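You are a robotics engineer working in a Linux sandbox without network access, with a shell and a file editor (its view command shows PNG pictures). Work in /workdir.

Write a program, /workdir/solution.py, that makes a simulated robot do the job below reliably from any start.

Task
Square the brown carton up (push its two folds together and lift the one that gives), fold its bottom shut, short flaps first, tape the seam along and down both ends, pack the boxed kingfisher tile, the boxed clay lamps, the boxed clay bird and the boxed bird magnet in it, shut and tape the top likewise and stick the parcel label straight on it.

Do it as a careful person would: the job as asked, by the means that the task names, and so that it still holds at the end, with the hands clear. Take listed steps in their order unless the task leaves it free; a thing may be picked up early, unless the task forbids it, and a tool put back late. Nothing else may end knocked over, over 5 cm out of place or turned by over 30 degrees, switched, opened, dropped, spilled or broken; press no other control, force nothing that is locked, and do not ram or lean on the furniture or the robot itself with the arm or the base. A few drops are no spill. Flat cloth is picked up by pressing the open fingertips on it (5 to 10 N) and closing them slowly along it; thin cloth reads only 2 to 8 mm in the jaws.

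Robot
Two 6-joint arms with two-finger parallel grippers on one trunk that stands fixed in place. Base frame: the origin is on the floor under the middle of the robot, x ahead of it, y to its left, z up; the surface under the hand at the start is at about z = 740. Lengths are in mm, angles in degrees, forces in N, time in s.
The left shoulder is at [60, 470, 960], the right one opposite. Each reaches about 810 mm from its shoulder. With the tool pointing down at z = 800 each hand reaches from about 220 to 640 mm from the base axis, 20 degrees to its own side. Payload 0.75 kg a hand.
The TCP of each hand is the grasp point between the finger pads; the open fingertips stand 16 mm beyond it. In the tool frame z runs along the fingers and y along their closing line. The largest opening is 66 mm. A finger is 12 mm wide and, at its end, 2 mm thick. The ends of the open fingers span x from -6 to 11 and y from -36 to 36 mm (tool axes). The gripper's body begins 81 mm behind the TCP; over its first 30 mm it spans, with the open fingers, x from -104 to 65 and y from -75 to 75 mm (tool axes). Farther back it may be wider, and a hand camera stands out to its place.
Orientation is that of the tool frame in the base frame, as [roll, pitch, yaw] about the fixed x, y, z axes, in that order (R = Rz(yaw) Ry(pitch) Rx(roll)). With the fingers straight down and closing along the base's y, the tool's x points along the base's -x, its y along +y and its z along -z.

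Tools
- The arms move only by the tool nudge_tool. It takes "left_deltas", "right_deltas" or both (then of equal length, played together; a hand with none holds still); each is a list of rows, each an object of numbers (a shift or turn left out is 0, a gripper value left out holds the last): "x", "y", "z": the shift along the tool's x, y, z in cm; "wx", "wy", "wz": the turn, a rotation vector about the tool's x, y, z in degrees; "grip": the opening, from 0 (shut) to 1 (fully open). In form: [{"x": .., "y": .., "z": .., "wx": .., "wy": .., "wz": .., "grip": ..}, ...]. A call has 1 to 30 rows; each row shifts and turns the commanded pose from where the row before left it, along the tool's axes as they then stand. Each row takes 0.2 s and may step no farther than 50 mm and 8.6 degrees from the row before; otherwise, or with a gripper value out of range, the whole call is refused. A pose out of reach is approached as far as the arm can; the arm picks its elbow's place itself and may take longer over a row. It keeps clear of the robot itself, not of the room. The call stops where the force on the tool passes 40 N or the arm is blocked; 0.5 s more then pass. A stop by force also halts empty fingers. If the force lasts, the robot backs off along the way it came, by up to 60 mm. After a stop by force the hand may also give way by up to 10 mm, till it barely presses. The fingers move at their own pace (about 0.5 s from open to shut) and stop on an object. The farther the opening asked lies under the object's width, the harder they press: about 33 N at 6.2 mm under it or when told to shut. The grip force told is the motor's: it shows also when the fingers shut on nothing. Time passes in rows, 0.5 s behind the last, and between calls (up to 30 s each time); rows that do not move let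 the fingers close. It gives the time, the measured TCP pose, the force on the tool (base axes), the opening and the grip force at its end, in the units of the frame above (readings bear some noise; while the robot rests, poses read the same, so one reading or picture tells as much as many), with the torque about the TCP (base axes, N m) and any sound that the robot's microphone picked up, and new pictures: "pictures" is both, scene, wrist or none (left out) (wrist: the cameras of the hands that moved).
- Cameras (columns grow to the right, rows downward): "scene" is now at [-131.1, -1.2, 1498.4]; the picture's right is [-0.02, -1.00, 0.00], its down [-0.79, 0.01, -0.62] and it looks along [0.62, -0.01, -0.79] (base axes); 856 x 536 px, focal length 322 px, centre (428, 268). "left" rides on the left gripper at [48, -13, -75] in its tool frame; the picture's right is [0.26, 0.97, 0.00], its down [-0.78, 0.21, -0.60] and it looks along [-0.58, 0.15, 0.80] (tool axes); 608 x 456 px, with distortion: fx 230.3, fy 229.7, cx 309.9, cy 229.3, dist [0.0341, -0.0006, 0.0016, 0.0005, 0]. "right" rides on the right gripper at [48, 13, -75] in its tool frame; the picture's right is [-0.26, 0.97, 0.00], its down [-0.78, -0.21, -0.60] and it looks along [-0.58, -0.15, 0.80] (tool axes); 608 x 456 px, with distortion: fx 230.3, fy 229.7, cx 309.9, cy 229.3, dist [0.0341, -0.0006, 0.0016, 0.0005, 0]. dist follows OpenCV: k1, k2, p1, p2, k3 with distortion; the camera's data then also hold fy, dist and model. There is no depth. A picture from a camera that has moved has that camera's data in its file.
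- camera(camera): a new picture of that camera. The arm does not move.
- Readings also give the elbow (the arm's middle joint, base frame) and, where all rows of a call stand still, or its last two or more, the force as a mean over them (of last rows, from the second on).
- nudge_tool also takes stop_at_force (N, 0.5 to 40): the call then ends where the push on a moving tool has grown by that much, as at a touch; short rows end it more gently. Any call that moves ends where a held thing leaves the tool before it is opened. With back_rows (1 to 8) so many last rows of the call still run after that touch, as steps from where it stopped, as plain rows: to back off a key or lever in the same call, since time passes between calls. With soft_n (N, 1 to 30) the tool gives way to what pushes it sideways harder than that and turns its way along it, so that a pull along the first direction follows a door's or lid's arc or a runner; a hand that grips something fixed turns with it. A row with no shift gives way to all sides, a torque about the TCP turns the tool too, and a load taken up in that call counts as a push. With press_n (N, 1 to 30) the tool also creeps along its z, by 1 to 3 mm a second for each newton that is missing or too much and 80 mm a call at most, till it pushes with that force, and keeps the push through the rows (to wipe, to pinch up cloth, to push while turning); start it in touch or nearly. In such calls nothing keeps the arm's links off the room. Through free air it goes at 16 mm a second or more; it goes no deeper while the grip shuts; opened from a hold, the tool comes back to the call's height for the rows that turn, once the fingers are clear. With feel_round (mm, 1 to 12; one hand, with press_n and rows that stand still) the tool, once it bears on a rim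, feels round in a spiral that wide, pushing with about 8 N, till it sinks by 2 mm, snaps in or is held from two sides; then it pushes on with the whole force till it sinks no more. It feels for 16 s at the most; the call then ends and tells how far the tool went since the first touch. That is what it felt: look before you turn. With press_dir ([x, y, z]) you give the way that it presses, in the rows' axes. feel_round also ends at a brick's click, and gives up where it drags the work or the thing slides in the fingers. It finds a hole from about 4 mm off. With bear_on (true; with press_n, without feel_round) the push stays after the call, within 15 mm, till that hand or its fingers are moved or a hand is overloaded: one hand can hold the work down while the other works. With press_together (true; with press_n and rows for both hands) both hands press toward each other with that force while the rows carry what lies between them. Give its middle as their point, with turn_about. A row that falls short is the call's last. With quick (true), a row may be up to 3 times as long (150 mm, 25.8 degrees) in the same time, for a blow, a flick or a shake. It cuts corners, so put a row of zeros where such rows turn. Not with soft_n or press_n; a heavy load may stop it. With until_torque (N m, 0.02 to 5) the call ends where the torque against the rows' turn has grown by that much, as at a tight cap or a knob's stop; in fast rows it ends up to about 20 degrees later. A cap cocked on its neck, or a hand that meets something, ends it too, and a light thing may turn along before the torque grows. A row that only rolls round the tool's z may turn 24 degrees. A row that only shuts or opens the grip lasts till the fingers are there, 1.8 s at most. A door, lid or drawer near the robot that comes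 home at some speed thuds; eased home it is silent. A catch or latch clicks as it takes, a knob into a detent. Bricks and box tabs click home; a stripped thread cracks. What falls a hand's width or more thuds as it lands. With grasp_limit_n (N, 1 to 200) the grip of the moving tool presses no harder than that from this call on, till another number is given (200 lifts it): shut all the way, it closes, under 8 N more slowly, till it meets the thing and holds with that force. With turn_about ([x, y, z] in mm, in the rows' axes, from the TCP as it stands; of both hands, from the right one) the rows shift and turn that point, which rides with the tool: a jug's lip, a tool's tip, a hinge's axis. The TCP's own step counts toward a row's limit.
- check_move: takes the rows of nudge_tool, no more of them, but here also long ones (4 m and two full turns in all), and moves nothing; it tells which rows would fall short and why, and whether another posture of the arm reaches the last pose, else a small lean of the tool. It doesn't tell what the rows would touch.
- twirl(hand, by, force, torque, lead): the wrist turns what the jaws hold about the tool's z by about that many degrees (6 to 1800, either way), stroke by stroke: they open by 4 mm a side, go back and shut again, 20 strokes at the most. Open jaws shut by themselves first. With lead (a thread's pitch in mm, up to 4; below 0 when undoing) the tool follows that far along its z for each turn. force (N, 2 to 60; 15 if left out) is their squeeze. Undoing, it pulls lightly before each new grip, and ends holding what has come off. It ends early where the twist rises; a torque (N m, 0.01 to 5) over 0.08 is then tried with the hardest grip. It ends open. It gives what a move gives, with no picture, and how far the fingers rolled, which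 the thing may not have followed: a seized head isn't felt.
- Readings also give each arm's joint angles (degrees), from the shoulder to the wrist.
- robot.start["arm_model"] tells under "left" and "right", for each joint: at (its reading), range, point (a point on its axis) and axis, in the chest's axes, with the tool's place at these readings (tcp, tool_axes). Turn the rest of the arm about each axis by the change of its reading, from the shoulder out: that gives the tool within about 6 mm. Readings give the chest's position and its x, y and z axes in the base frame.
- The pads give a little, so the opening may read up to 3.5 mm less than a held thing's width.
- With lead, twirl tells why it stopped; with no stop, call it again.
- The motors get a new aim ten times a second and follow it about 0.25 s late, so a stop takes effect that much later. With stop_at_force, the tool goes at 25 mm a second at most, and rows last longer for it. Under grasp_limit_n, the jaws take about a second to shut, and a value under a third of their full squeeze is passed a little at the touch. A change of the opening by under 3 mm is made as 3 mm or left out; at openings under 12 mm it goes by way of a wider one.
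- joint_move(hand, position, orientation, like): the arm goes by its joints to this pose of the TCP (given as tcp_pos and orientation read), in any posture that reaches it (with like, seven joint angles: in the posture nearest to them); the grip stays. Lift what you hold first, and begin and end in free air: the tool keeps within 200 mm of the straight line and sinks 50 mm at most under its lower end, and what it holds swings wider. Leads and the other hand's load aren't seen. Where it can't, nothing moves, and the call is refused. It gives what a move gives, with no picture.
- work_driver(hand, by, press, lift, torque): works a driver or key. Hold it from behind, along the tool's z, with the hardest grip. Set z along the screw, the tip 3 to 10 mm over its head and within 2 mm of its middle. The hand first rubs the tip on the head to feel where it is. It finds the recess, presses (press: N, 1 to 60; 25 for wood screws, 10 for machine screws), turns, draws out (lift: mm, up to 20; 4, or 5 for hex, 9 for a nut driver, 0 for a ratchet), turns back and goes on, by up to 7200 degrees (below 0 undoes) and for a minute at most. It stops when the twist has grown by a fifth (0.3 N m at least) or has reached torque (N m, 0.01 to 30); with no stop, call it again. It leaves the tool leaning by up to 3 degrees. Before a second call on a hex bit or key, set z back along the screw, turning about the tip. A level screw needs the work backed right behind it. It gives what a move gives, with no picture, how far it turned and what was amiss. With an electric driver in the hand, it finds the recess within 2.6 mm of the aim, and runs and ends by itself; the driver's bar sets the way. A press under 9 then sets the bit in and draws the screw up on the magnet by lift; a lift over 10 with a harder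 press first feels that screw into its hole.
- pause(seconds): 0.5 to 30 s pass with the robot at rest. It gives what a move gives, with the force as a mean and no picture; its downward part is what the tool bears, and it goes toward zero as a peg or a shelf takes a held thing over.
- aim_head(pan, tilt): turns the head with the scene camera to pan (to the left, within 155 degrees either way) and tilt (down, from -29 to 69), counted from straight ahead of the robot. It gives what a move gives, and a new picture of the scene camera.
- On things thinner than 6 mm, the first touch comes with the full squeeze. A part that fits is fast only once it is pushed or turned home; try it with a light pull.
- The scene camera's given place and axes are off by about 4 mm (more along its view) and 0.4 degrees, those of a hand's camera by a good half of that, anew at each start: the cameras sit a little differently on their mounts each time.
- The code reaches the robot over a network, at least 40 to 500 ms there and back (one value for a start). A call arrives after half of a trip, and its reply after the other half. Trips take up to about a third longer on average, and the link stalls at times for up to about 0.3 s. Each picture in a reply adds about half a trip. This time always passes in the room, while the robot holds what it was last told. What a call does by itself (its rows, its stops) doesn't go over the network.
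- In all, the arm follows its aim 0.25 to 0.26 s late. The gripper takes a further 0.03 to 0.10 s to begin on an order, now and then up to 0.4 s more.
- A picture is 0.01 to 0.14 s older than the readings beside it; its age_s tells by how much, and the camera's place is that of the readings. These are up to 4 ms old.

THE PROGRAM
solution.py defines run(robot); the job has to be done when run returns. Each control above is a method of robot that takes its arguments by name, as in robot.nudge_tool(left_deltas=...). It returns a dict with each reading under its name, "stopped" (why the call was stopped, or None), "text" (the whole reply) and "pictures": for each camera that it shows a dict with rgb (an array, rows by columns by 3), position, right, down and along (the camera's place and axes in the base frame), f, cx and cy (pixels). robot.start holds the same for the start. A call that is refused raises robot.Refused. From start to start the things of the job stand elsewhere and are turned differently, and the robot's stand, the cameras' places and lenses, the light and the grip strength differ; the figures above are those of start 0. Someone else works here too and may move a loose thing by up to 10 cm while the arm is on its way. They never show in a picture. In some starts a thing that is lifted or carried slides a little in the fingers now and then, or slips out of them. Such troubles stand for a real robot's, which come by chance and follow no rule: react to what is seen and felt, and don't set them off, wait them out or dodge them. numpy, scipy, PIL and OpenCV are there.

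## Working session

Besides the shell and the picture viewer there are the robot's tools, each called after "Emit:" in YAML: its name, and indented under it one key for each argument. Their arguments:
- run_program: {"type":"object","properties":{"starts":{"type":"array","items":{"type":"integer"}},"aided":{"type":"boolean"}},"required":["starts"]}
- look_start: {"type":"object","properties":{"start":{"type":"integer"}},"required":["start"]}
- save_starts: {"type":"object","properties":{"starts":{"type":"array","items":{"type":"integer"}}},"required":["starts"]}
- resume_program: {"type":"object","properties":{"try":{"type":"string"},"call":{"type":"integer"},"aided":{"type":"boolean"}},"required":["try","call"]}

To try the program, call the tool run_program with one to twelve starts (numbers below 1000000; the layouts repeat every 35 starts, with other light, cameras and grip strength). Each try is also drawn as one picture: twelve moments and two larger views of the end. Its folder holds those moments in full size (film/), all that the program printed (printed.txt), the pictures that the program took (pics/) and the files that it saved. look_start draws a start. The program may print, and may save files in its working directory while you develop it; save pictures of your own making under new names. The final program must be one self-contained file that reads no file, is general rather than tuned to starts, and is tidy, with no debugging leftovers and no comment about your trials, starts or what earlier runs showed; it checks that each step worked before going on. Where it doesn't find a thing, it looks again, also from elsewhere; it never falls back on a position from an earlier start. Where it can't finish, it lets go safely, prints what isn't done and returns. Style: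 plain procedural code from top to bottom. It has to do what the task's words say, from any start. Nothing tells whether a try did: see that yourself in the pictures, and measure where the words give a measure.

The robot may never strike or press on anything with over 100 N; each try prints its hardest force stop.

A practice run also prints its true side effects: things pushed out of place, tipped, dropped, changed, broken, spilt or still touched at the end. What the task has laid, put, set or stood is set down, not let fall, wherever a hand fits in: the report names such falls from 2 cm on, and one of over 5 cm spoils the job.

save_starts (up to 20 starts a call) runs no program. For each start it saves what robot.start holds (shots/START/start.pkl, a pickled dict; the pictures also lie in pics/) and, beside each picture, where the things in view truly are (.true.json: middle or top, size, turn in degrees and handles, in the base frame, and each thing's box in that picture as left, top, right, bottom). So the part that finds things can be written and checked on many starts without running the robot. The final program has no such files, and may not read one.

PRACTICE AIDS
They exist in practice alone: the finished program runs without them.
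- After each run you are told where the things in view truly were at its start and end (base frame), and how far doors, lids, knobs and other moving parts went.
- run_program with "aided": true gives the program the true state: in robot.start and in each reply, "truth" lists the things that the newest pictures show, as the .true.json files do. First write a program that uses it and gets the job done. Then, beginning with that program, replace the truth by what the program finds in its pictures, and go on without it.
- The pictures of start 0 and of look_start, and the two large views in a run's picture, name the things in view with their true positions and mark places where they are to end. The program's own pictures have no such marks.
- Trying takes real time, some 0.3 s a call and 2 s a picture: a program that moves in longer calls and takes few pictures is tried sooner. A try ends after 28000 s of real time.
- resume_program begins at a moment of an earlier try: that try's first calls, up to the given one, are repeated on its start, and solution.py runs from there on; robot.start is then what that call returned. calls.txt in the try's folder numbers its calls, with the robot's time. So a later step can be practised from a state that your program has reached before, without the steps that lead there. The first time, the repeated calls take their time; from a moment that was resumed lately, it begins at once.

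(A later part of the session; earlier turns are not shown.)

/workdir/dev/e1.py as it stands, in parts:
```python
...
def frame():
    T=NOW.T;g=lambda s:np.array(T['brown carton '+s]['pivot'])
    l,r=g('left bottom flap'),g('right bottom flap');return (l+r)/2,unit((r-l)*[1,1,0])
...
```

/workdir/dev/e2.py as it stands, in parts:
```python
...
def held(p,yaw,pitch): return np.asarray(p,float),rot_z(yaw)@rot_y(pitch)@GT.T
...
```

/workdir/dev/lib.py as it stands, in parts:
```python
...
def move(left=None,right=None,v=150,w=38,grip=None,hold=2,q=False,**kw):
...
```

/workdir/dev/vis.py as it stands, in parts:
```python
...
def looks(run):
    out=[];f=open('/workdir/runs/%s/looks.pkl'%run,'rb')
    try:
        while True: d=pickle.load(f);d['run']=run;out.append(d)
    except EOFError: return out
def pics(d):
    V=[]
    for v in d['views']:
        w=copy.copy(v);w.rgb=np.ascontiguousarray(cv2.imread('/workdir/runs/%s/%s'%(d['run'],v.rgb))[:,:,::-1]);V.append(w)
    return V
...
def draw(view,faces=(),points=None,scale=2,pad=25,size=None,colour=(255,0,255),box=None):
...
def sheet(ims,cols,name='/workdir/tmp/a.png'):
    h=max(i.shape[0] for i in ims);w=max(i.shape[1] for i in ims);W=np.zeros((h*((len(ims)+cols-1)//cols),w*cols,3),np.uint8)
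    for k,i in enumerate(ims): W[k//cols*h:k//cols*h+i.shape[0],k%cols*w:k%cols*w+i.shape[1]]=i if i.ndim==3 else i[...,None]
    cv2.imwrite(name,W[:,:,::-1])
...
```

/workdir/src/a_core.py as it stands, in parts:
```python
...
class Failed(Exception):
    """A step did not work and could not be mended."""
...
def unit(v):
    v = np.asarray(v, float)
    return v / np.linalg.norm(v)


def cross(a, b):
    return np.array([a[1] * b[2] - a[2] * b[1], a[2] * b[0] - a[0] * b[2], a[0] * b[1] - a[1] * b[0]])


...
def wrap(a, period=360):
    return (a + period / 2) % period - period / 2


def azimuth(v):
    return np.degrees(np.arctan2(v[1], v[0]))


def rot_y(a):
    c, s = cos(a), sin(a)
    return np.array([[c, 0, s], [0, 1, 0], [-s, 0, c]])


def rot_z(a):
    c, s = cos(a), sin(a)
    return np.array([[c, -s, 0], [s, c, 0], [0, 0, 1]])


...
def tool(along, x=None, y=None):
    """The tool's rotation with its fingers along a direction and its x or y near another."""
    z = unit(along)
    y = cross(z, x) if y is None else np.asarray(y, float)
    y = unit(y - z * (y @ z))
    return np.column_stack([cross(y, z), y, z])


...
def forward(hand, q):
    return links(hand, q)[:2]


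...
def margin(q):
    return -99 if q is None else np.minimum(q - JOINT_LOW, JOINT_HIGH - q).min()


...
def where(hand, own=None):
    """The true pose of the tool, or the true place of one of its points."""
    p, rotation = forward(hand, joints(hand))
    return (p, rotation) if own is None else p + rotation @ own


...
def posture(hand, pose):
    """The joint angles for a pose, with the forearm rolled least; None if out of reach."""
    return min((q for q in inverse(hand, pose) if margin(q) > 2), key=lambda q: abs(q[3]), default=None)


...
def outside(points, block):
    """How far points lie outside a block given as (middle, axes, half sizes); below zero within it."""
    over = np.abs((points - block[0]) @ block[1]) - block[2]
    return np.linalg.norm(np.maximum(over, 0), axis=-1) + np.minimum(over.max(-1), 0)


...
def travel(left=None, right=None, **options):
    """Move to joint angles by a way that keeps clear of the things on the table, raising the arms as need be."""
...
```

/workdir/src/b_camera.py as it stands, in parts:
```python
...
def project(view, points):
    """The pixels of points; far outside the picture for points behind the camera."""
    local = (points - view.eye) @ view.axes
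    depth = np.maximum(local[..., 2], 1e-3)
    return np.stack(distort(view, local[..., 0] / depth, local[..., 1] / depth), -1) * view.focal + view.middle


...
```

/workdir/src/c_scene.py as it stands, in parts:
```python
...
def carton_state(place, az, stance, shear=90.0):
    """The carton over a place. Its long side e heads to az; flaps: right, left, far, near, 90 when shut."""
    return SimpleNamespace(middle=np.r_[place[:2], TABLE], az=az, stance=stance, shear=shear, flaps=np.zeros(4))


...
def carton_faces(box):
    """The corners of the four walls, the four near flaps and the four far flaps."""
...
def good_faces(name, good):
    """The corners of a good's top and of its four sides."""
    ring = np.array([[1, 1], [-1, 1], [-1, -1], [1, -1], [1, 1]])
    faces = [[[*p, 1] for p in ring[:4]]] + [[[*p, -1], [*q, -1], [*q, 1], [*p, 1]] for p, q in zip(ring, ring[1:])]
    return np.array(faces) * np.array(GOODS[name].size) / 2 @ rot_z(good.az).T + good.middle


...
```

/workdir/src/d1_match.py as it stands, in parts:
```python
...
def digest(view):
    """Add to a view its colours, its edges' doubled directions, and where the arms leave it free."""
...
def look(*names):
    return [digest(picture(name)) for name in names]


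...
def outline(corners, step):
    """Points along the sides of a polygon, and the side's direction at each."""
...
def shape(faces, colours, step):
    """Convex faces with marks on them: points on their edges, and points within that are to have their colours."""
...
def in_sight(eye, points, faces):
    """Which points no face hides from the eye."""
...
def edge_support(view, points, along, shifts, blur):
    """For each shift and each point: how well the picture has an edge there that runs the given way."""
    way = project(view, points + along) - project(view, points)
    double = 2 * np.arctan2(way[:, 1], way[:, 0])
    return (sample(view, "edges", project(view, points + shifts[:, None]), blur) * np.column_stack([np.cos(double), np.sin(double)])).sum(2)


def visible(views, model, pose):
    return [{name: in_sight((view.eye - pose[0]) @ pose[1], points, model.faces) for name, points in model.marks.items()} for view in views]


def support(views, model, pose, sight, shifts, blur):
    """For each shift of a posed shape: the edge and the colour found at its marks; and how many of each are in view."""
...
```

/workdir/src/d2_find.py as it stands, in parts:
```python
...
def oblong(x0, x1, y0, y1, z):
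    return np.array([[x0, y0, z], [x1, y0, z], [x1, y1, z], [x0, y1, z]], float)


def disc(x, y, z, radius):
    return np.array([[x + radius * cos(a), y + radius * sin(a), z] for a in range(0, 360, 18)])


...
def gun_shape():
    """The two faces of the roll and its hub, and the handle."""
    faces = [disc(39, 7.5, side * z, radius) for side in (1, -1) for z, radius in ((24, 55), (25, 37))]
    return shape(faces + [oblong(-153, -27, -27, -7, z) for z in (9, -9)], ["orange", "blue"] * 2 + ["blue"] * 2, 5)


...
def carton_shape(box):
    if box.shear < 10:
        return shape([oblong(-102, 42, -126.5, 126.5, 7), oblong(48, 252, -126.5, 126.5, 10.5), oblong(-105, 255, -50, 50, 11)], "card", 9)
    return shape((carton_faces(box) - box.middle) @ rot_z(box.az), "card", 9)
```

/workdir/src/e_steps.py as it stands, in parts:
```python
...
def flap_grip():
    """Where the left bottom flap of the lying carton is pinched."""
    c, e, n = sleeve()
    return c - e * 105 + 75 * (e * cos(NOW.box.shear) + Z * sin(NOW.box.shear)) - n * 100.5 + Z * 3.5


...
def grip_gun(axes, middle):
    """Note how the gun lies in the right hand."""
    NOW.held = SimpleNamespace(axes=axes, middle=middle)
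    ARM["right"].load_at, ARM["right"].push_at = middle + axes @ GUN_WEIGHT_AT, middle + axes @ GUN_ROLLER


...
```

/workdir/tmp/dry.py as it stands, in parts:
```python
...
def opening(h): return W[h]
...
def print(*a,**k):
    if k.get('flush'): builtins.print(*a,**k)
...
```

```bash
cd /workdir && cat > tmp/t3.py <<'E'
exec(open('/workdir/dev/vis.py').read())
for run in sys.argv[1:]:
  for i,d in enumerate(looks(run)):
    b=d.get('prior',{}).get('box')
    print(run,i,d['n'],d['kind'],d.get('name',''),b and (b.stance,b.middle[:2],round(b.az),b.shear,b.flaps))
E
ls runs/*/looks.pkl; python3 tmp/t3.py 070_start4
```

```text
runs/066_start1/looks.pkl
runs/066_start30/looks.pkl
runs/066_start4/looks.pkl
runs/066_start7/looks.pkl
runs/067_start30/looks.pkl
runs/067_start4/looks.pkl
runs/067_start7/looks.pkl
runs/068_start1/looks.pkl
runs/068_start26/looks.pkl
runs/068_start30/looks.pkl
runs/068_start4/looks.pkl
runs/069_start26/looks.pkl
runs/069_start4/looks.pkl
runs/070_start26/looks.pkl
runs/070_start4/looks.pkl
070_start4 0 28 survey  None
070_start4 1 33 flat  ('sleeve', array([415.,  11.]), -81, 2, array([0., 0., 0., 0.]))
070_start4 2 41 flat  ('sleeve', array([440.4,  13.2]), -89, 2, array([0., 0., 0., 0.]))
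070_start4 3 47 flat  ('sleeve', array([442.,  13.]), -88, 2, array([0., 0., 0., 0.]))
070_start4 4 55 flat  ('sleeve', array([438.5,  13.1]), -94, 2, array([0., 0., 0., 0.]))
070_start4 5 60 flat  ('sleeve', array([451.,  17.]), -96, 2, array([0., 0., 0., 0.]))
070_start4 6 89 sleeve  ('sleeve', array([451.,  17.]), -96, 90, array([0., 0., 0., 0.]))
070_start4 7 100 sleeve  ('sleeve', array([449.3,   5.8]), -95, 90, array([0., 0., 0., 0.]))
070_start4 8 113 carton  ('bottom up', array([355.,  20.]), -90, 90.0, array([0., 0., 0., 0.]))
070_start4 9 122 carton  ('bottom up', array([363.6,  28.4]), -86, 90.0, array([86. , 86. , -1.3,  0.3]))
070_start4 10 130 carton  ('bottom up', array([363.6,  30.4]), -86, 90.0, array([96.7, 96.3, 48. , 48. ]))
070_start4 11 140 carton  ('bottom up', array([385.,   0.]), -33, 90.0, array([88.5, 88.7, 52.7, 52.8]))
070_start4 12 149 gun  ('bottom up', array([384.5,  -0.2]), -31, 90.0, array([90., 90., 90., 90.]))
070_start4 13 164 held gun  ('bottom up', array([384.5,  -0.2]), -31, 90.0, array([90., 90., 90., 90.]))
070_start4 14 167 carton  ('bottom up', array([384.5,  -0.2]), -31, 90.0, array([90., 90., 90., 90.]))
070_start4 15 203 held gun  ('bottom up', array([384.5,  -1.2]), -31, 90.0, array([90. , 90. , 90.3, 90.3]))
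070_start4 16 210 carton  ('bottom up', array([384.5,  -1.2]), -31, 90.0, array([90. , 90. , 90.3, 90.3]))
070_start4 17 220 carton  ('bottom up', array([360.,  20.]), -90, 90.0, array([90. , 90. , 90.3, 90.3]))
070_start4 18 229 carton  ('on its side', array([367.8,  20. ]), -90, 90.0, array([0., 0., 0., 0.]))
070_start4 19 240 carton  ('upright', array([355.,  20.]), -90, 90.0, array([0., 0., 0., 0.]))
070_start4 20 243 carton  ('upright', array([358.3,  22.3]), -91, 90.0, array([ 0. ,  0. , -1.2,  1.3]))
070_start4 21 252 carton  ('upright', array([358.3,  22.3]), -91, 90.0, array([-39. , -39. ,  -1.2,   1.3]))
070_start4 22 260 carton  ('upright', array([358.3,  23.7]), -92, 90.0, array([-39.5, -40.8, -53. , -53. ]))
070_start4 23 265 good kingfisher tile ('upright', array([365.2,  24. ]), -90, 90.0, array([-39.4, -40.7, -53.5, -57. ]))
```

```bash
cd /workdir && cat > tmp/t4.py <<'E'
exec(open('/workdir/dev/vis.py').read())
L=looks('070_start4');ims=[]
for i in [int(a) for a in sys.argv[1:]]:
    d=L[i];V=pics(d);b=L[i+1]['prior']['box'] if i+1<len(L) else d['prior']['box']
    for v in V:
        if v.name=='scene': im=v.rgb[90:430,230:630]
        else: im=cv2.resize(v.rgb,(453,340),interpolation=cv2.INTER_AREA)
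        ims.append(im)
sheet(ims,3)
E
python3 tmp/t4.py 6 8 9 10
```

```text
(no output)
```

View /workdir/tmp/a.png

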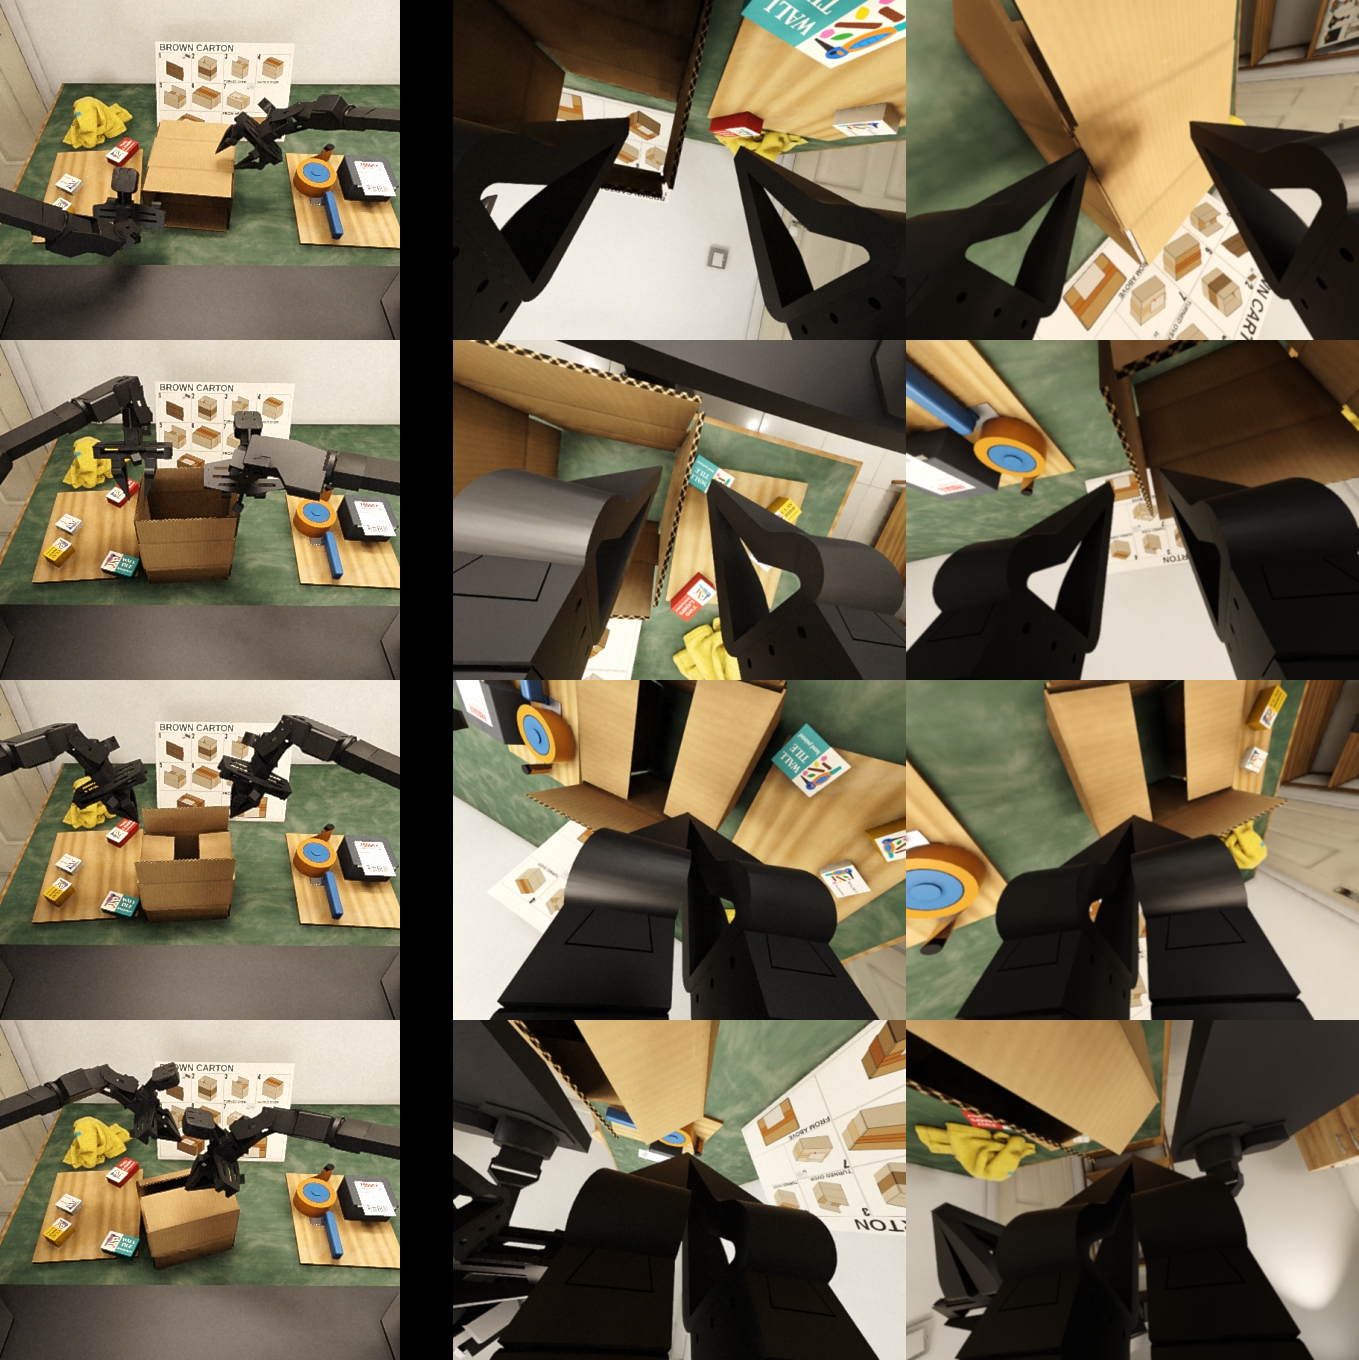

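```bash
cd /workdir && cat >> src/d2_find.py <<'E'


def facing(views, point, count=6):
    """The nearest hand views that have a point well within their pictures, and the scene view."""
    near = [view for view in views if view.name != "scene" and np.all(np.abs(project(view, point) - view.middle) < view.middle - 40)]
    return sorted(near, key=lambda view: np.linalg.norm(view.eye - point))[:count] + [view for view in views if view.name == "scene"]


def worth(shares):
    return shares[0] + 0.25 * shares[1]


def match_flaps(views, box, span):
    """Set each flap to the angle at which its edges show best; a hidden one keeps its angle."""
    for k in (2, 3, 0, 1):
        trial = SimpleNamespace(**{**vars(box), "flaps": box.flaps.copy()})
        angles, found = np.arange(max(box.flaps[k] - span, -95), min(box.flaps[k] + span, 91 if k > 1 else 135), 1.5), []
        for trial.flaps[k] in angles:
            faces = carton_faces(trial)
            points, along = outline(faces[4 + k], 7)
            free = np.linalg.norm(np.cross(points - faces[4 + k, 0], unit(faces[4 + k, 1] - faces[4 + k, 0])), axis=1) > 25
            points, along, total = points[free], along[free], 0
            for view in views:
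                seen = in_sight(view.eye, points, faces)
                if seen.any():
                    total += edge_support(view, points[seen], along[seen], np.zeros((1, 3)), 1.5 * view.focal[0] / np.linalg.norm(faces[4 + k, 2] - view.eye)).sum()
            found.append(total)
        box.flaps[k] = angles[np.argmax(np.array(found) - np.abs(angles - box.flaps[k]) / 12)]
E
cat > tmp/t5.py <<'E'
exec(open('/workdir/dev/vis.py').read())
L=looks('070_start4');ims=[]
for i in range(8,23):
    d=L[i]
    if d['kind']!='carton': continue
    V=[digest(v) for v in pics(d)];b=copy.deepcopy(d['prior']['box']);t=L[i+1]['prior']['box'];t0=time.time()
    (p,R),q0=fit(V,carton_shape(b),(b.middle,rot_z(b.az)),25,18);b.middle,b.az=p,azimuth(R[:,0]);t1=time.time()
    match_flaps(V,b,30);t2=time.time()
    (p,R),q=fit(V,carton_shape(b),(b.middle,rot_z(b.az)),6,4);b.middle,b.az=p,azimuth(R[:,0])
    (ps,Rs),qs=fit(V[:1],carton_shape(b),(b.middle,rot_z(b.az)),6,4)
    print(i,b.stance,'err',(b.middle-t.middle)[:2],'%.1f'%(b.az-t.az),'q %.2f %.2f -> %.2f %.2f'%(*q0,*q),'flaps',b.flaps,'true',t.flaps,'scene only',(ps-p)[:2],'%.2f %.2f'%tuple(qs),'t %.1f %.1f'%(t1-t0,t2-t1))
E
python3 tmp/t5.py
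```

```text
8 bottom up err [-7.6 -4.6] -3.1 q 0.30 0.84 -> 0.32 0.83 flaps [1.5 0.  0.  4.5] true [86.  86.  -1.3  0.3] scene only [-0.5  1.5] 0.42 0.84 t 0.8 0.4
9 bottom up err [-2.8 -2.9] -2.3 q 0.31 0.85 -> 0.38 0.85 flaps [95.  96.5 -1.3 -1.2] true [96.7 96.3 48.  48. ] scene only [0. 1.] 0.45 0.88 t 0.6 0.4
10 bottom up err [-24.7  28.8] -38.3 q 0.48 0.83 -> 0.50 0.84 flaps [80.2 78.3 52.5 51. ] true [88.5 88.7 52.7 52.8] scene only [0.  0.5] 0.55 0.88 t 0.5 0.4
11 bottom up err [-0.2 -1. ] -0.0 q 0.42 0.89 -> 0.42 0.90 flaps [84.  87.2 51.2 52.8] true [90. 90. 90. 90.] scene only [-1.  0.] 0.47 0.89 t 0.5 0.4
14 bottom up err [-0.6 -1.8] -0.4 q 0.42 0.93 -> 0.39 0.93 flaps [76.5 82.5 90.  90. ] true [90.  90.  90.3 90.3] scene only [-1.  0.] 0.41 0.91 t 0.5 0.3
16 bottom up err [ 23.  -20.6] 58.6 q 0.41 0.96 -> 0.39 0.95 flaps [82.5 81.  64.8 90.3] true [90.  90.  90.3 90.3] scene only [-1.  0.] 0.40 0.93 t 0.5 0.3
17 bottom up err [-11.8  -0.5] -1.3 q 0.37 0.86 -> 0.40 0.88 flaps [81.  81.  70.8 60.3] true [0. 0. 0. 0.] scene only [-1.  2.] 0.52 0.88 t 0.5 0.3
18 on its side err [12.8  0.9] 0.0 q 0.39 0.81 -> 0.40 0.81 flaps [-1.5  0.  -1.5 -4.5] true [0. 0. 0. 0.] scene only [0. 1.] 0.43 0.62 t 0.4 0.4
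19 upright err [-2.5 -3.3] 1.6 q 0.38 0.88 -> 0.39 0.88 flaps [ 1.5 -3.   0.   1.5] true [ 0.   0.  -1.2  1.3] scene only [0.5 1. ] 0.45 0.90 t 0.4 0.4
20 upright err [-4.2 -4.2] 1.0 q 0.37 0.87 -> 0.38 0.87 flaps [ 3.  -4.5  0.3  2.8] true [-39.  -39.   -1.2   1.3] scene only [1.  2.5] 0.44 0.90 t 0.4 0.4
21 upright err [-5.  -1.7] 0.8 q 0.47 0.94 -> 0.48 0.94 flaps [-39.  -39.   -2.7   2.8] true [-39.5 -40.8 -53.  -53. ] scene only [2. 0.] 0.51 0.91 t 0.6 0.4
22 upright err [-5.7 -1.3] 0.0 q 0.49 0.92 -> 0.51 0.92 flaps [-39.5 -39.3 -54.5 -54.5] true [-39.4 -40.7 -53.5 -57. ] scene only [1. 0.] 0.50 0.88 t 0.6 0.4
```

```bash
cd /workdir && sed -i 's/v.rgb\[90:430,230:630\]/v.rgb[60:400,230:680]/' tmp/t4.py && python3 - <<'E'
exec(open('/workdir/dev/vis.py').read())
L=looks('070_start4');ims=[]
for i in (13,15,14,16):
    for v in pics(L[i]):
        ims.append(v.rgb[40:380,230:680] if v.name=='scene' else cv2.resize(v.rgb,(453,340),interpolation=cv2.INTER_AREA))
sheet(ims,3)
E
```

```text
(no output)
```

View /workdir/tmp/a.png

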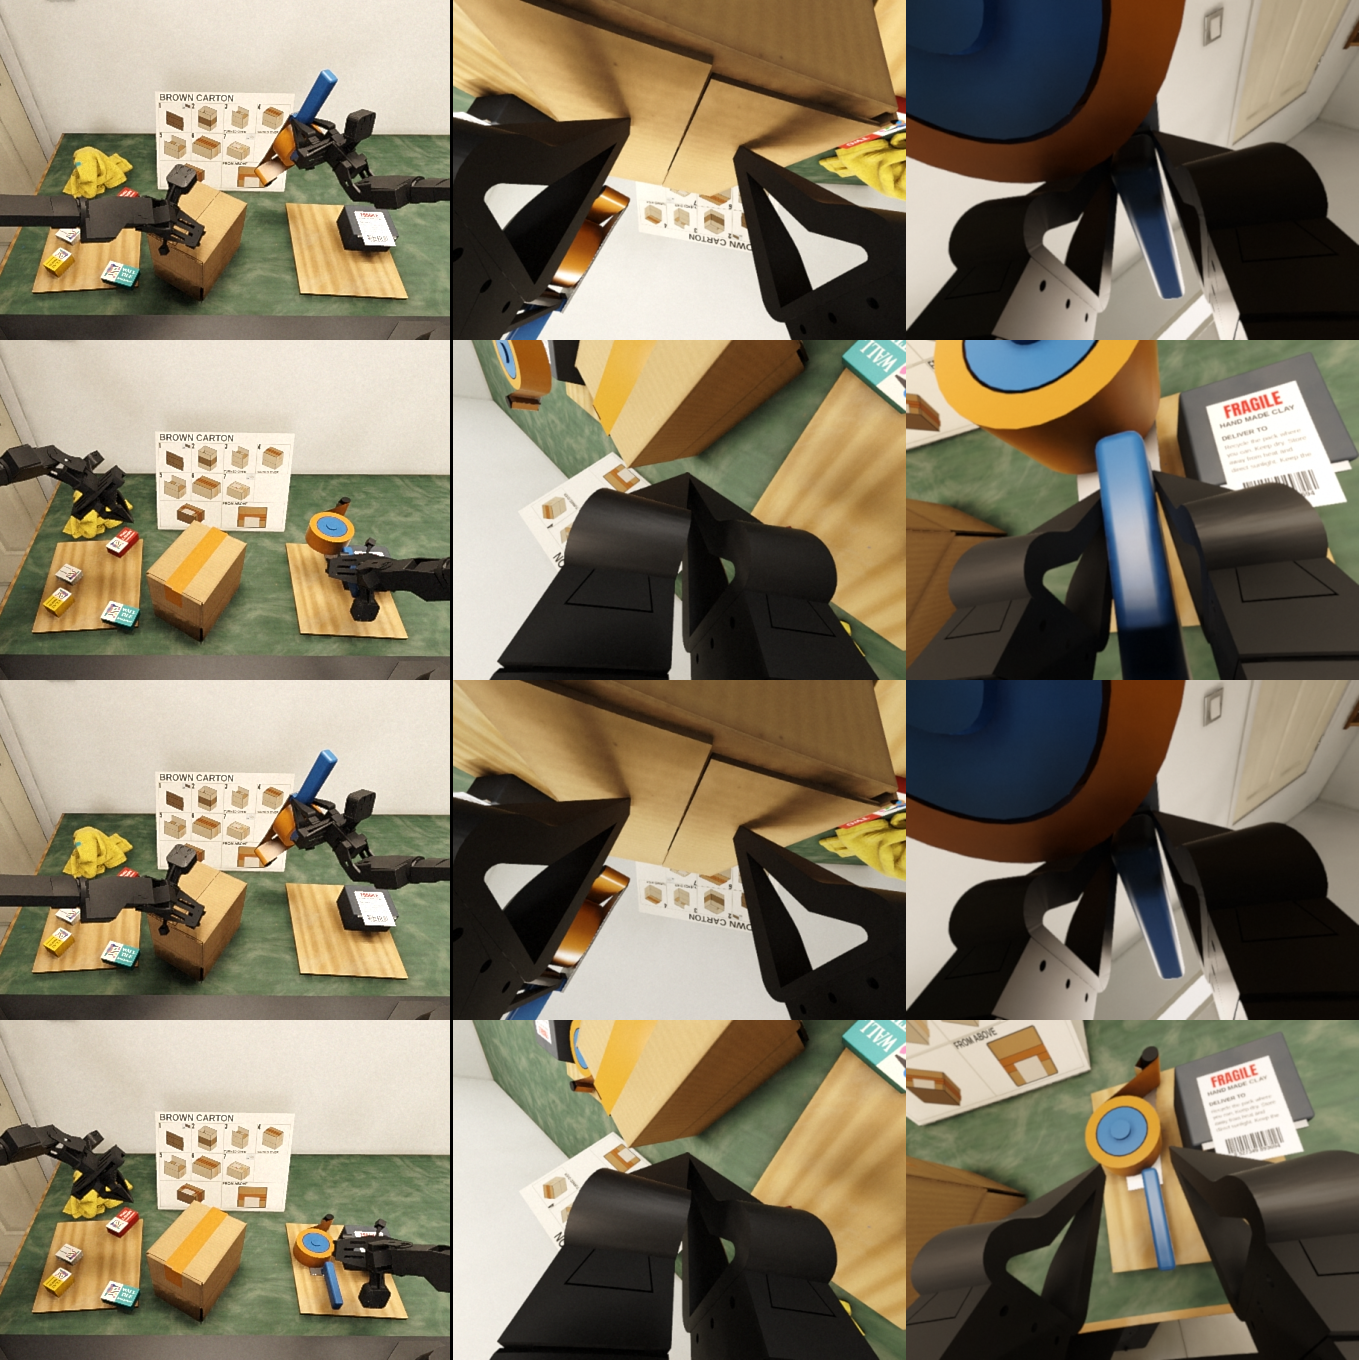

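```bash
cd /workdir && cat > tmp/t6.py <<'E'
exec(open('/workdir/dev/vis.py').read())
L=looks('070_start4');ims=[]
for i in (13,15):
    d=L[i];V=[digest(v) for v in pics(d)];h=d['prior']['held'];t=L[i+1]['prior']['held']
    p,R=forward('right',V[2].arms['right'][0]);m=gun_shape();t0=time.time()
    pose=(p+R@h.middle,R@h.axes)
    pose,q=fit(V,m,pose,25,30,plane=R[:,[2,0,1]])
    print('in plane',q.round(2)*100)
    pose,q=fit(V,m,pose,4,3,plane=pose[1])
    pose,q=fit(V,m,pose,4,3,plane=R[:,[2,0,1]])
    A=R.T@pose[1];c=R.T@(pose[0]-p)
    print(q*100,'pitch %.1f'%azimuth(A[[0,2],0]),'grip',-A.T@c,'roller',c+A@GUN_ROLLER,'| truth pitch %.1f'%azimuth(t.axes[[0,2],0]),-t.axes.T@t.middle,'roller',t.middle+t.axes@GUN_ROLLER,'twist',A[1,0]*57,t.axes[1,0]*57,time.time()-t0)
    F=[pose[0]+f@pose[1].T for f in m.faces]+[pose[0]+disc(141.5,-50.5,z,12)@pose[1].T for z in (25,-25)]
    ims+=[draw(V[0],F,scale=3,size=(456,456)),draw(V[2],F,scale=1,box=1)]
d=L[12];V=[digest(v) for v in pics(d)];g=d['prior']['gun'];pose,q=fit(V,m,(g.middle,rot_z(g.az)),15,12);print(pose[0]-g.middle,azimuth(pose[1][:,0])-g.az,q*100)
F=[pose[0]+f@pose[1].T for f in m.faces]+[pose[0]+disc(141.5,-50.5,z,12)@pose[1].T for z in (25,-25)]
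ims+=[draw(V[0],F,scale=3,size=(456,456)),draw(V[1],F,scale=1,box=1)]
sheet(ims,2)
E
python3 tmp/t6.py
```

```text
in plane [27. 82.]
[28.8 82.3] pitch 1.5 grip [-30.8 -18.9  -3.7] roller [171.9  33.9   0.8] | truth pitch 3.3 [-34.  -20.2  -0.5] roller [174.7  33.1   9.5] twist 0.7784203616019841 0.9028313333831267 0.5033576488494873
in plane [49. 72.]
[50.3 73.2] pitch 46.7 grip [-45.3 -19.4 -10.1] roller [135.5  30.2 129.2] | truth pitch 48.1 [-51.5 -17.4 -11.3] roller [137.2  34.6 135.9] twist -0.26479679902060604 0.43892873018089934 0.502295970916748
[-7.9  2.2  0. ] 0.2934314989840634 [53.9 85.4]
```

View /workdir/tmp/a.png

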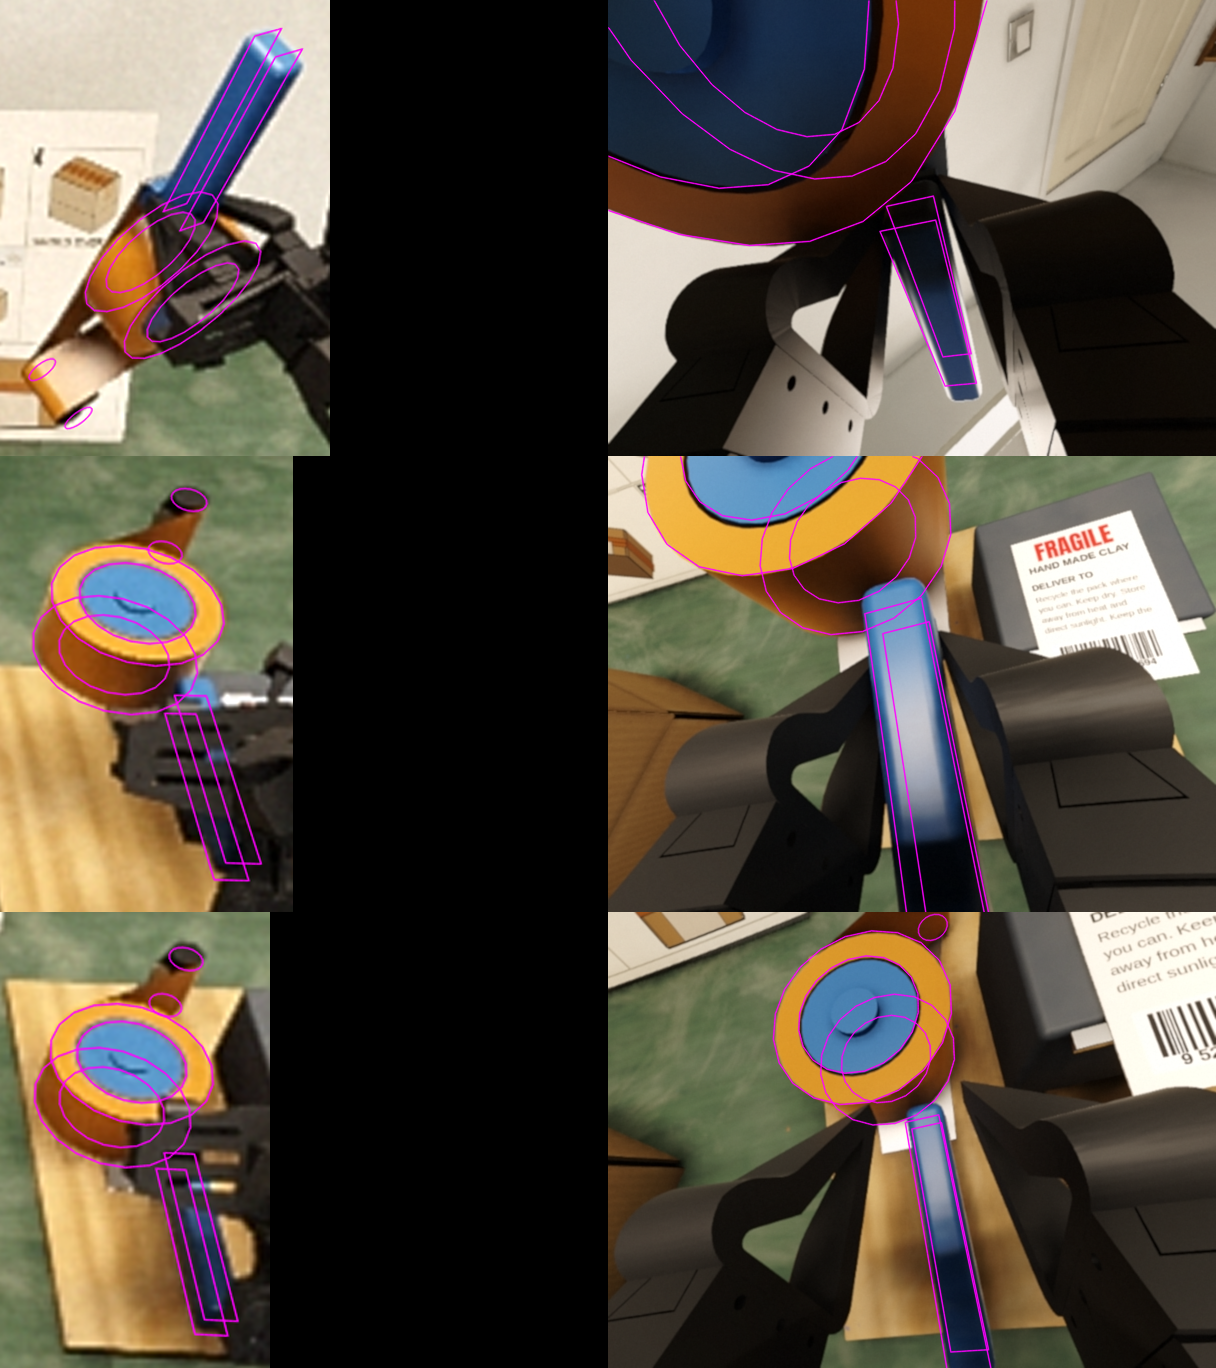

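```bash
cd /workdir && cat > tmp/t7.py <<'E'
exec(open('/workdir/dev/vis.py').read())
def block(x0,x1,y0,y1,z0,z1):
    a,b=oblong(x0,x1,y0,y1,z0),oblong(x0,x1,y0,y1,z1)
    return [a,b]+[np.array([a[k-1],a[k],b[k],b[k-1]]) for k in range(4)]
def model(P):
    faces=[disc(39,7.5,side*z,r) for side in (1,-1) for z,r in ((24,55),(25,37))]
    return shape(faces+block(P['u0'],P['u1'],P['v0'],P['v1'],P['z0'],P['z1'])+[disc(P['ru'],P['rv'],z,P['rr']) for z in (P['rz'],-P['rz'])],['orange','blue']*2+['blue']*6+['']*2,3)
P=dict(u0=-153,u1=-24,v0=-27,v1=-7,z0=-13,z1=13,ru=141.5,rv=-50.5,rr=12,rz=25)
cases=[]
for run in ('070_start4','070_start26','068_start1','068_start30','067_start7'):
    d=looks(run)[0];V=[digest(v) for v in pics(d)];t=d['truth']['blue tape gun'];V=facing(V,np.array(t['centre']),6)
    cases.append([V,(np.array(t['centre'],float),rot_z(t['yaw'])),np.eye(3)])
L=looks('070_start4');d=L[12];g=d['prior']['gun'];cases.append([[digest(v) for v in pics(d)],(g.middle,rot_z(g.az)),np.eye(3)])
for i in (13,15):
    d=L[i];V=[digest(v) for v in pics(d)];h=L[i+1]['prior']['held'];p,R=forward('right',V[2].arms['right'][0]);cases.append([V,(p+R@h.middle,R@h.axes),R[:,[2,0,1]]])
for it in range(3):
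    m=model(P)
    for c in cases:
        for pl in ([c[2]] if c[2][0,0]==1 else [c[2],c[1][1],c[2]]): c[1],q=fit(c[0],m,c[1],8,4,plane=pl)
    for k in P:
        sc=[];D=np.arange(-4,4.1,1)
        for dl in D:
            m=model({**P,k:P[k]+dl});sc.append(sum(support(c[0],m,c[1],visible(c[0],m,c[1]),np.zeros((1,3)),.7)[0][0,0] for c in cases))
        P[k]+=D[np.argmax(sc)]
    print({k:float(v) for k,v in P.items()},flush=True)
for c,i in zip(cases[-2:],(13,15)):
    p,R=forward('right',c[0][2].arms['right'][0]);A=R.T@c[1][1];cc=R.T@(c[1][0]-p);print('pitch %.1f'%azimuth(A[[0,2],0]),'grip',-A.T@cc,'roller',cc+A@GUN_ROLLER)
E
time python3 tmp/t7.py
```

```text
{'u0': -151.0, 'u1': -21.0, 'v0': -27.0, 'v1': -7.0, 'z0': -15.0, 'z1': 14.0, 'ru': 141.5, 'rv': -52.5, 'rr': 14.0, 'rz': 25.0}
{'u0': -151.0, 'u1': -21.0, 'v0': -26.0, 'v1': -8.0, 'z0': -16.0, 'z1': 15.0, 'ru': 143.5, 'rv': -52.5, 'rr': 14.0, 'rz': 25.0}
{'u0': -151.0, 'u1': -22.0, 'v0': -26.0, 'v1': -8.0, 'z0': -15.0, 'z1': 15.0, 'ru': 143.5, 'rv': -52.5, 'rr': 14.0, 'rz': 25.0}
pitch 2.6 grip [-30.5 -18.3  -3.5] roller [171.8  33.2   4.2]
pitch 47.1 grip [-45.  -18.1 -10.3] roller [135.   28.4 130.1]
real	0m53.946s
user	0m53.102s
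sys	0m0.672s
```

```bash
cd /workdir && cat > src/d2_find.py <<'E'


# ---------------------------------------------------------------- the things' shapes

def oblong(x0, x1, y0, y1, z):
    return np.array([[x0, y0, z], [x1, y0, z], [x1, y1, z], [x0, y1, z]], float)


def disc(x, y, z, radius):
    return np.array([[x + radius * cos(a), y + radius * sin(a), z] for a in range(0, 360, 18)])


def good_shape(name):
    """A box whose top shows a picture on white and a name on the box's colour."""
    (length, width, height), colour = np.array(GOODS[name].size) / 2, GOODS[name].colour
    tops = [oblong(-length, -0.08 * length, -width, width, height), oblong(-0.08 * length, length, -width, width, height)]
    return shape(tops + list(good_faces(name, SimpleNamespace(middle=0 * Z, az=0))[1:]), ["white", colour] + [colour] * 4, 4)


def gun_shape():
    """The ends of the roll, of its hub and of the roller, and the handle."""
    ends = [disc(x, y, side * z, radius) for side in (1, -1) for x, y, z, radius in ((39, 7.5, 24, 55), (39, 7.5, 25, 37), (143.5, -52.5, 25, 14))]
    low, high = oblong(-151, -22, -26, -8, -15), oblong(-151, -22, -26, -8, 15)
    handle = [low, high] + [[low[k - 1], low[k], high[k], high[k - 1]] for k in range(4)]
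    return shape(ends + handle, ["orange", "blue", ""] * 2 + ["blue"] * 6, 5)


def label_shape():
    return shape([oblong(-57, 57, -38, 38, 0)], "white", 4)


def feeder_shape():
    """The label and the top of its feeder."""
    return shape([oblong(-57, 57, -38, 38, 0), oblong(-25, 86, -59, 59, -0.6)], ["white", "grey"], 4)


def carton_shape(box):
    if box.shear < 10:
        return shape([oblong(-102, 42, -126.5, 126.5, 7), oblong(48, 252, -126.5, 126.5, 10.5), oblong(-105, 255, -50, 50, 11)], "card", 9)
    return shape((carton_faces(box) - box.middle) @ rot_z(box.az), "card", 9)


# ---------------------------------------------------------------- finding the things

def worth(match):
    """One figure for how well a shape matched: about 0.6 where it lies, 0.3 elsewhere."""
    return match[1] @ [1, 0.25]


def pose_of(thing):
    return thing.middle, rot_z(thing.az)


def note(thing, pose):
    """Give a thing its new place. Tells how far it has moved."""
    turned, shift = wrap(azimuth(pose[1][:, 0]) - thing.az), np.linalg.norm(pose[0] - thing.middle)
    thing.middle, thing.az = pose[0], thing.az + turned
    return max(shift, 1.5 * abs(turned))


def seek(views, model, thing, swing, reach=130):
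    """Match a shape near a thing's last place, or farther off if it fits clearly better there."""
    near = fit(views, model, pose_of(thing), 20, 15)
    far = fit(views, model, pose_of(thing), reach, swing) if worth(near) < 0.62 else near
    return far if worth(far) > worth(near) + 0.07 else near


def lookout(hand, point, place):
    """Joint angles at which a hand, from a place on its own side, looks at a point."""
    place = place * np.array([1, -MIRROR[hand], 1])
    postures = [posture(hand, (place, tool(point - place, x=rot_z(az) @ X) @ rot_y(12))) for az in range(0, 360, 30)]
    return max(postures, key=lambda q: -99 if q is None else min(margin(q), q[4], 30) - np.abs(q - ARM[hand].q).sum() / 50)


def look_from_aside(hands, point, number=0):
    """Take hands out of the scene camera's way, open them and look at a point with all their cameras."""
    place = ((330, 300, 1090), (480, 330, 1060), (300, 170, 1150))[number % 3]
    travel(**{hand: lookout(hand, point, place) for hand in hands}, grip={hand: 66 for hand in hands})
    return look("scene", *hands)


def refind(thing, model, swing, hands, movable, least=0.42):
    """Look for a thing again, from elsewhere too if it doesn't show and hands may move. Tells how far it has moved."""
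    NOW.views = look("scene", *hands)
    match = seek(NOW.views, model, thing, swing)
    for number in range(3 * bool(movable)):
        if worth(match) < least:
            NOW.views = look_from_aside(movable, thing.middle, number)
            match = seek(NOW.views, model, thing, swing, 130 + 80 * number)
    report(thing, match)  # DEV
    if worth(match) < least and movable:
        raise Failed("a thing was not found")
    return note(thing, match[0]) if worth(match) >= least else 0


def discover(views, model, guess, az, swing):
    """Find a thing within a wide part of the table by the scene view, then closely by the views nearest to it."""
    thing = SimpleNamespace(middle=np.array(guess, float), az=az)
    pose, _ = fit(views[-1:], model, pose_of(thing), 240, swing)
    near = [view for view in views[:-1] if np.all(np.abs(project(view, pose[0]) - view.middle) < view.middle - 40)]
    match = fit(sorted(near, key=lambda view: np.linalg.norm(view.eye - pose[0]))[:6] + views[-1:], model, pose, 8, 6)
    report(thing, match)  # DEV
    if worth(match) > 0.4:
        note(thing, match[0])
    else:
        refind(thing, model, swing, (), HANDS)
    return thing


def find_all(views):
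    """The carton lies ahead, the goods to its left, the gun and the label to its right."""
    views = [digest(view) for view in views]
    NOW.origin, NOW.box = np.array([450, 100]), carton_state([450, 100], -90, "sleeve", 2)
    note(NOW.box, pose_of(discover(views, carton_shape(NOW.box), NOW.box.middle, -90, 30)))
    x, y = NOW.origin = NOW.box.middle[:2]
    NOW.gun = discover(views, gun_shape(), [x, y - 350, BOARD + 29], 0, 45)
    NOW.label = discover(views, feeder_shape(), [x, y - 480, BOARD + 75], 0, 45)
    NOW.goods = {name: discover(views, good_shape(name), [x, y + 290, BOARD + good.size[2] / 2], 0, 180) for name, good in GOODS.items()}


def find_gun():
    return refind(NOW.gun, gun_shape(), 60, ["right"], ["right"])


def find_label():
    return refind(NOW.label, feeder_shape(), 60, ["right"], ["right"])


def find_good(name):
    return refind(NOW.goods[name], good_shape(name), 180, ["left"], ["left"])


def find_flat():
    return refind(NOW.box, carton_shape(NOW.box), 30, HANDS, HANDS)


def find_sleeve():
    """The lying carton's place and the angle at which its walls stand."""
    box, views = NOW.box, look("scene", *HANDS)
    before, pose = flap_grip(), pose_of(box)
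    for shears, reach in ((np.arange(50, 115, 12), 35), (np.arange(-6, 7, 3), 8)):
        shears, matches = shears + box.shear * (reach < 10), []
        for box.shear in shears:
            matches.append(fit(views, carton_shape(box), pose, reach, reach / 3))
        best = np.argmax([worth(match) for match in matches])
        box.shear, pose = shears[best], matches[best][0]
    report(box, matches[best])  # DEV
    if worth(matches[best]) < 0.4:
        raise Failed("the squared carton was not found")
    note(box, pose)
    return np.linalg.norm(flap_grip() - before)


def match_flap(views, box, k):
    """Set a flap to the angle at which its edges show best."""
    angles, found, before = np.arange(max(box.flaps[k] - 45, -95), min(box.flaps[k] + 45, 88 if k > 1 else 135), 1.5), [], box.flaps[k]
    for box.flaps[k] in angles:
        faces, total = carton_faces(box), 0
        points, along = outline(faces[4 + k], 7)
        for view in views:
            seen = in_sight(view.eye, points, faces) & (outside(points, (faces[4 + k, :2].mean(0), rot_z(box.az), 110 * np.eye(3)[int(k < 2)])) > 25)
            if seen.any():
                blur = 1.5 * view.focal[0] / np.linalg.norm(faces[4 + k, 2] - view.eye)
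                total += edge_support(view, points[seen], along[seen], np.zeros((1, 3)), blur).sum()
        found.append(total)
    box.flaps[k] = angles[np.argmax(np.array(found) - np.abs(angles - before) / 10)]


def find_carton(movable=HANDS):
    """The carton's place, and the angles of those of its upper flaps that are free and in view."""
    box = NOW.box
    moved = refind(box, carton_shape(box), 45, HANDS, movable)
    if box.stance != "on its side" and box.flaps[2] < 90:
        for k in (2, 3, 0, 1) if max(box.flaps[2:]) < 25 else (2, 3):
            match_flap(NOW.views, box, k)
        note(box, fit(NOW.views, carton_shape(box), pose_of(box), 6, 4)[0])
    report(box)  # DEV
    return moved


def in_hand(hand, model, axes, middle, normal, reach, swing):
    """Match a held thing, which may have slid and turned between the pads: its axes and middle in the tool's frame."""
    NOW.views = look("scene", *HANDS)
    p, rotation = where(hand)
    plane = rotation @ tool(normal, x=X if abs(normal[0]) < 0.7 else Y)
    match = fit(NOW.views, model, (p + rotation @ middle, rotation @ axes), reach, swing, plane)
    match = fit(NOW.views, model, match[0], 4, 3, match[0][1])
    match = fit(NOW.views, model, match[0], 4, 3, plane)
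    return rotation.T @ match[0][1], rotation.T @ (match[0][0] - p), worth(match)


def find_held_gun():
    axes, middle, found = in_hand("right", gun_shape(), NOW.held.axes, NOW.held.middle, Y, 30, 50)
    if found < 0.3 or opening("right") < 15:
        raise Failed("the gun has left the hand")
    grip_gun(axes, middle)
    report_gun(found)  # DEV
E
cat > tmp/t8.py <<'E'
# local vs wrong-place worth on dumps
exec(open('/workdir/dev/vis.py').read())
rng=np.random.default_rng(0)
for run in sys.argv[1:]:
  L=looks(run)
  for i,d in enumerate(L):
    if d['kind'] not in('carton','flat','gun','good','label'): continue
    V=[digest(v) for v in pics(d)];P=d['prior']
    th,m,sw={'carton':lambda:(P['box'],carton_shape(P['box']),45),'flat':lambda:(P['box'],carton_shape(P['box']),30),'gun':lambda:(P['gun'],gun_shape(),60),'label':lambda:(P['label'],feeder_shape(),60),'good':lambda:(P['goods'][d['name']],good_shape(d['name']),180)}[d['kind']]()
    t0=time.time();r=seek(V,m,th,sw);note(th,r[0]);out=[]
    for k in range(3):
        a=rng.uniform(0,360);w=SimpleNamespace(middle=th.middle+rot_z(a)@X*(45,70,100)[k],az=th.az+rng.uniform(-20,20))
        n=fit(V,m,pose_of(w),20,15);f=fit(V,m,pose_of(w),130,sw);out.append('%.2f/%.2f e%.0f'%(worth(n),worth(f),np.linalg.norm(f[0][0]-th.middle)))
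    print(run[4:],i,d['kind'],'%.2f'%worth(r),*out,'%.1fs'%((time.time()-t0)/4),sep=' | ',flush=True)
E
python3 tmp/t8.py 070_start4 > tmp/o1.txt & python3 tmp/t8.py 070_start26 068_start1 068_start30 067_start7 > tmp/o2.txt; wait; cat tmp/o1.txt tmp/o2.txt
```

```text
start4 | 1 | flat | 0.64 | 0.53/0.64 e0 | 0.34/0.64 e0 | 0.35/0.64 e0 | 1.6s
start4 | 2 | flat | 0.66 | 0.54/0.66 e0 | 0.41/0.66 e0 | 0.32/0.66 e0 | 1.2s
start4 | 3 | flat | 0.63 | 0.50/0.63 e0 | 0.42/0.63 e0 | 0.32/0.63 e0 | 1.4s
start4 | 4 | flat | 0.67 | 0.45/0.67 e0 | 0.45/0.67 e0 | 0.28/0.67 e0 | 1.2s
start4 | 5 | flat | 0.67 | 0.51/0.67 e0 | 0.40/0.67 e0 | 0.35/0.67 e0 | 1.2s
start4 | 8 | carton | 0.51 | 0.34/0.51 e0 | 0.29/0.51 e1 | 0.32/0.51 e1 | 5.6s
start4 | 9 | carton | 0.52 | 0.40/0.52 e0 | 0.27/0.52 e0 | 0.19/0.52 e0 | 4.2s
start4 | 10 | carton | 0.68 | 0.44/0.68 e0 | 0.30/0.68 e0 | 0.23/0.68 e0 | 2.5s
start4 | 11 | carton | 0.64 | 0.26/0.64 e0 | 0.25/0.64 e0 | 0.33/0.64 e0 | 2.6s
start4 | 12 | gun | 0.68 | 0.43/0.69 e0 | 0.21/0.70 e0 | 0.14/0.70 e0 | 1.2s
start4 | 14 | carton | 0.65 | 0.53/0.66 e1 | 0.34/0.66 e1 | 0.20/0.66 e0 | 2.4s
start4 | 16 | carton | 0.65 | 0.37/0.65 e0 | 0.38/0.65 e0 | 0.25/0.65 e0 | 2.7s
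start4 | 17 | carton | 0.59 | 0.42/0.59 e0 | 0.41/0.59 e0 | 0.21/0.59 e0 | 3.1s
start4 | 18 | carton | 0.60 | 0.41/0.59 e0 | 0.22/0.59 e0 | 0.29/0.59 e0 | 2.5s
start4 | 19 | carton | 0.60 | 0.44/0.60 e0 | 0.23/0.60 e0 | 0.27/0.60 e0 | 2.6s
start4 | 20 | carton | 0.58 | 0.45/0.58 e0 | 0.34/0.59 e0 | 0.29/0.58 e0 | 2.6s
start4 | 21 | carton | 0.71 | 0.45/0.71 e0 | 0.28/0.71 e1 | 0.35/0.71 e1 | 2.8s
start4 | 22 | carton | 0.72 | 0.46/0.72 e0 | 0.42/0.72 e0 | 0.30/0.72 e0 | 2.9s
start4 | 23 | good | 0.67 | 0.26/0.67 e0 | 0.09/0.67 e0 | 0.17/0.66 e0 | 1.2s
start1 | 1 | flat | 0.73 | 0.44/0.73 e0 | 0.39/0.73 e0 | 0.27/0.73 e0 | 1.6s
start30 | 1 | flat | 0.68 | 0.54/0.68 e0 | 0.40/0.69 e0 | 0.27/0.68 e0 | 1.3s
```

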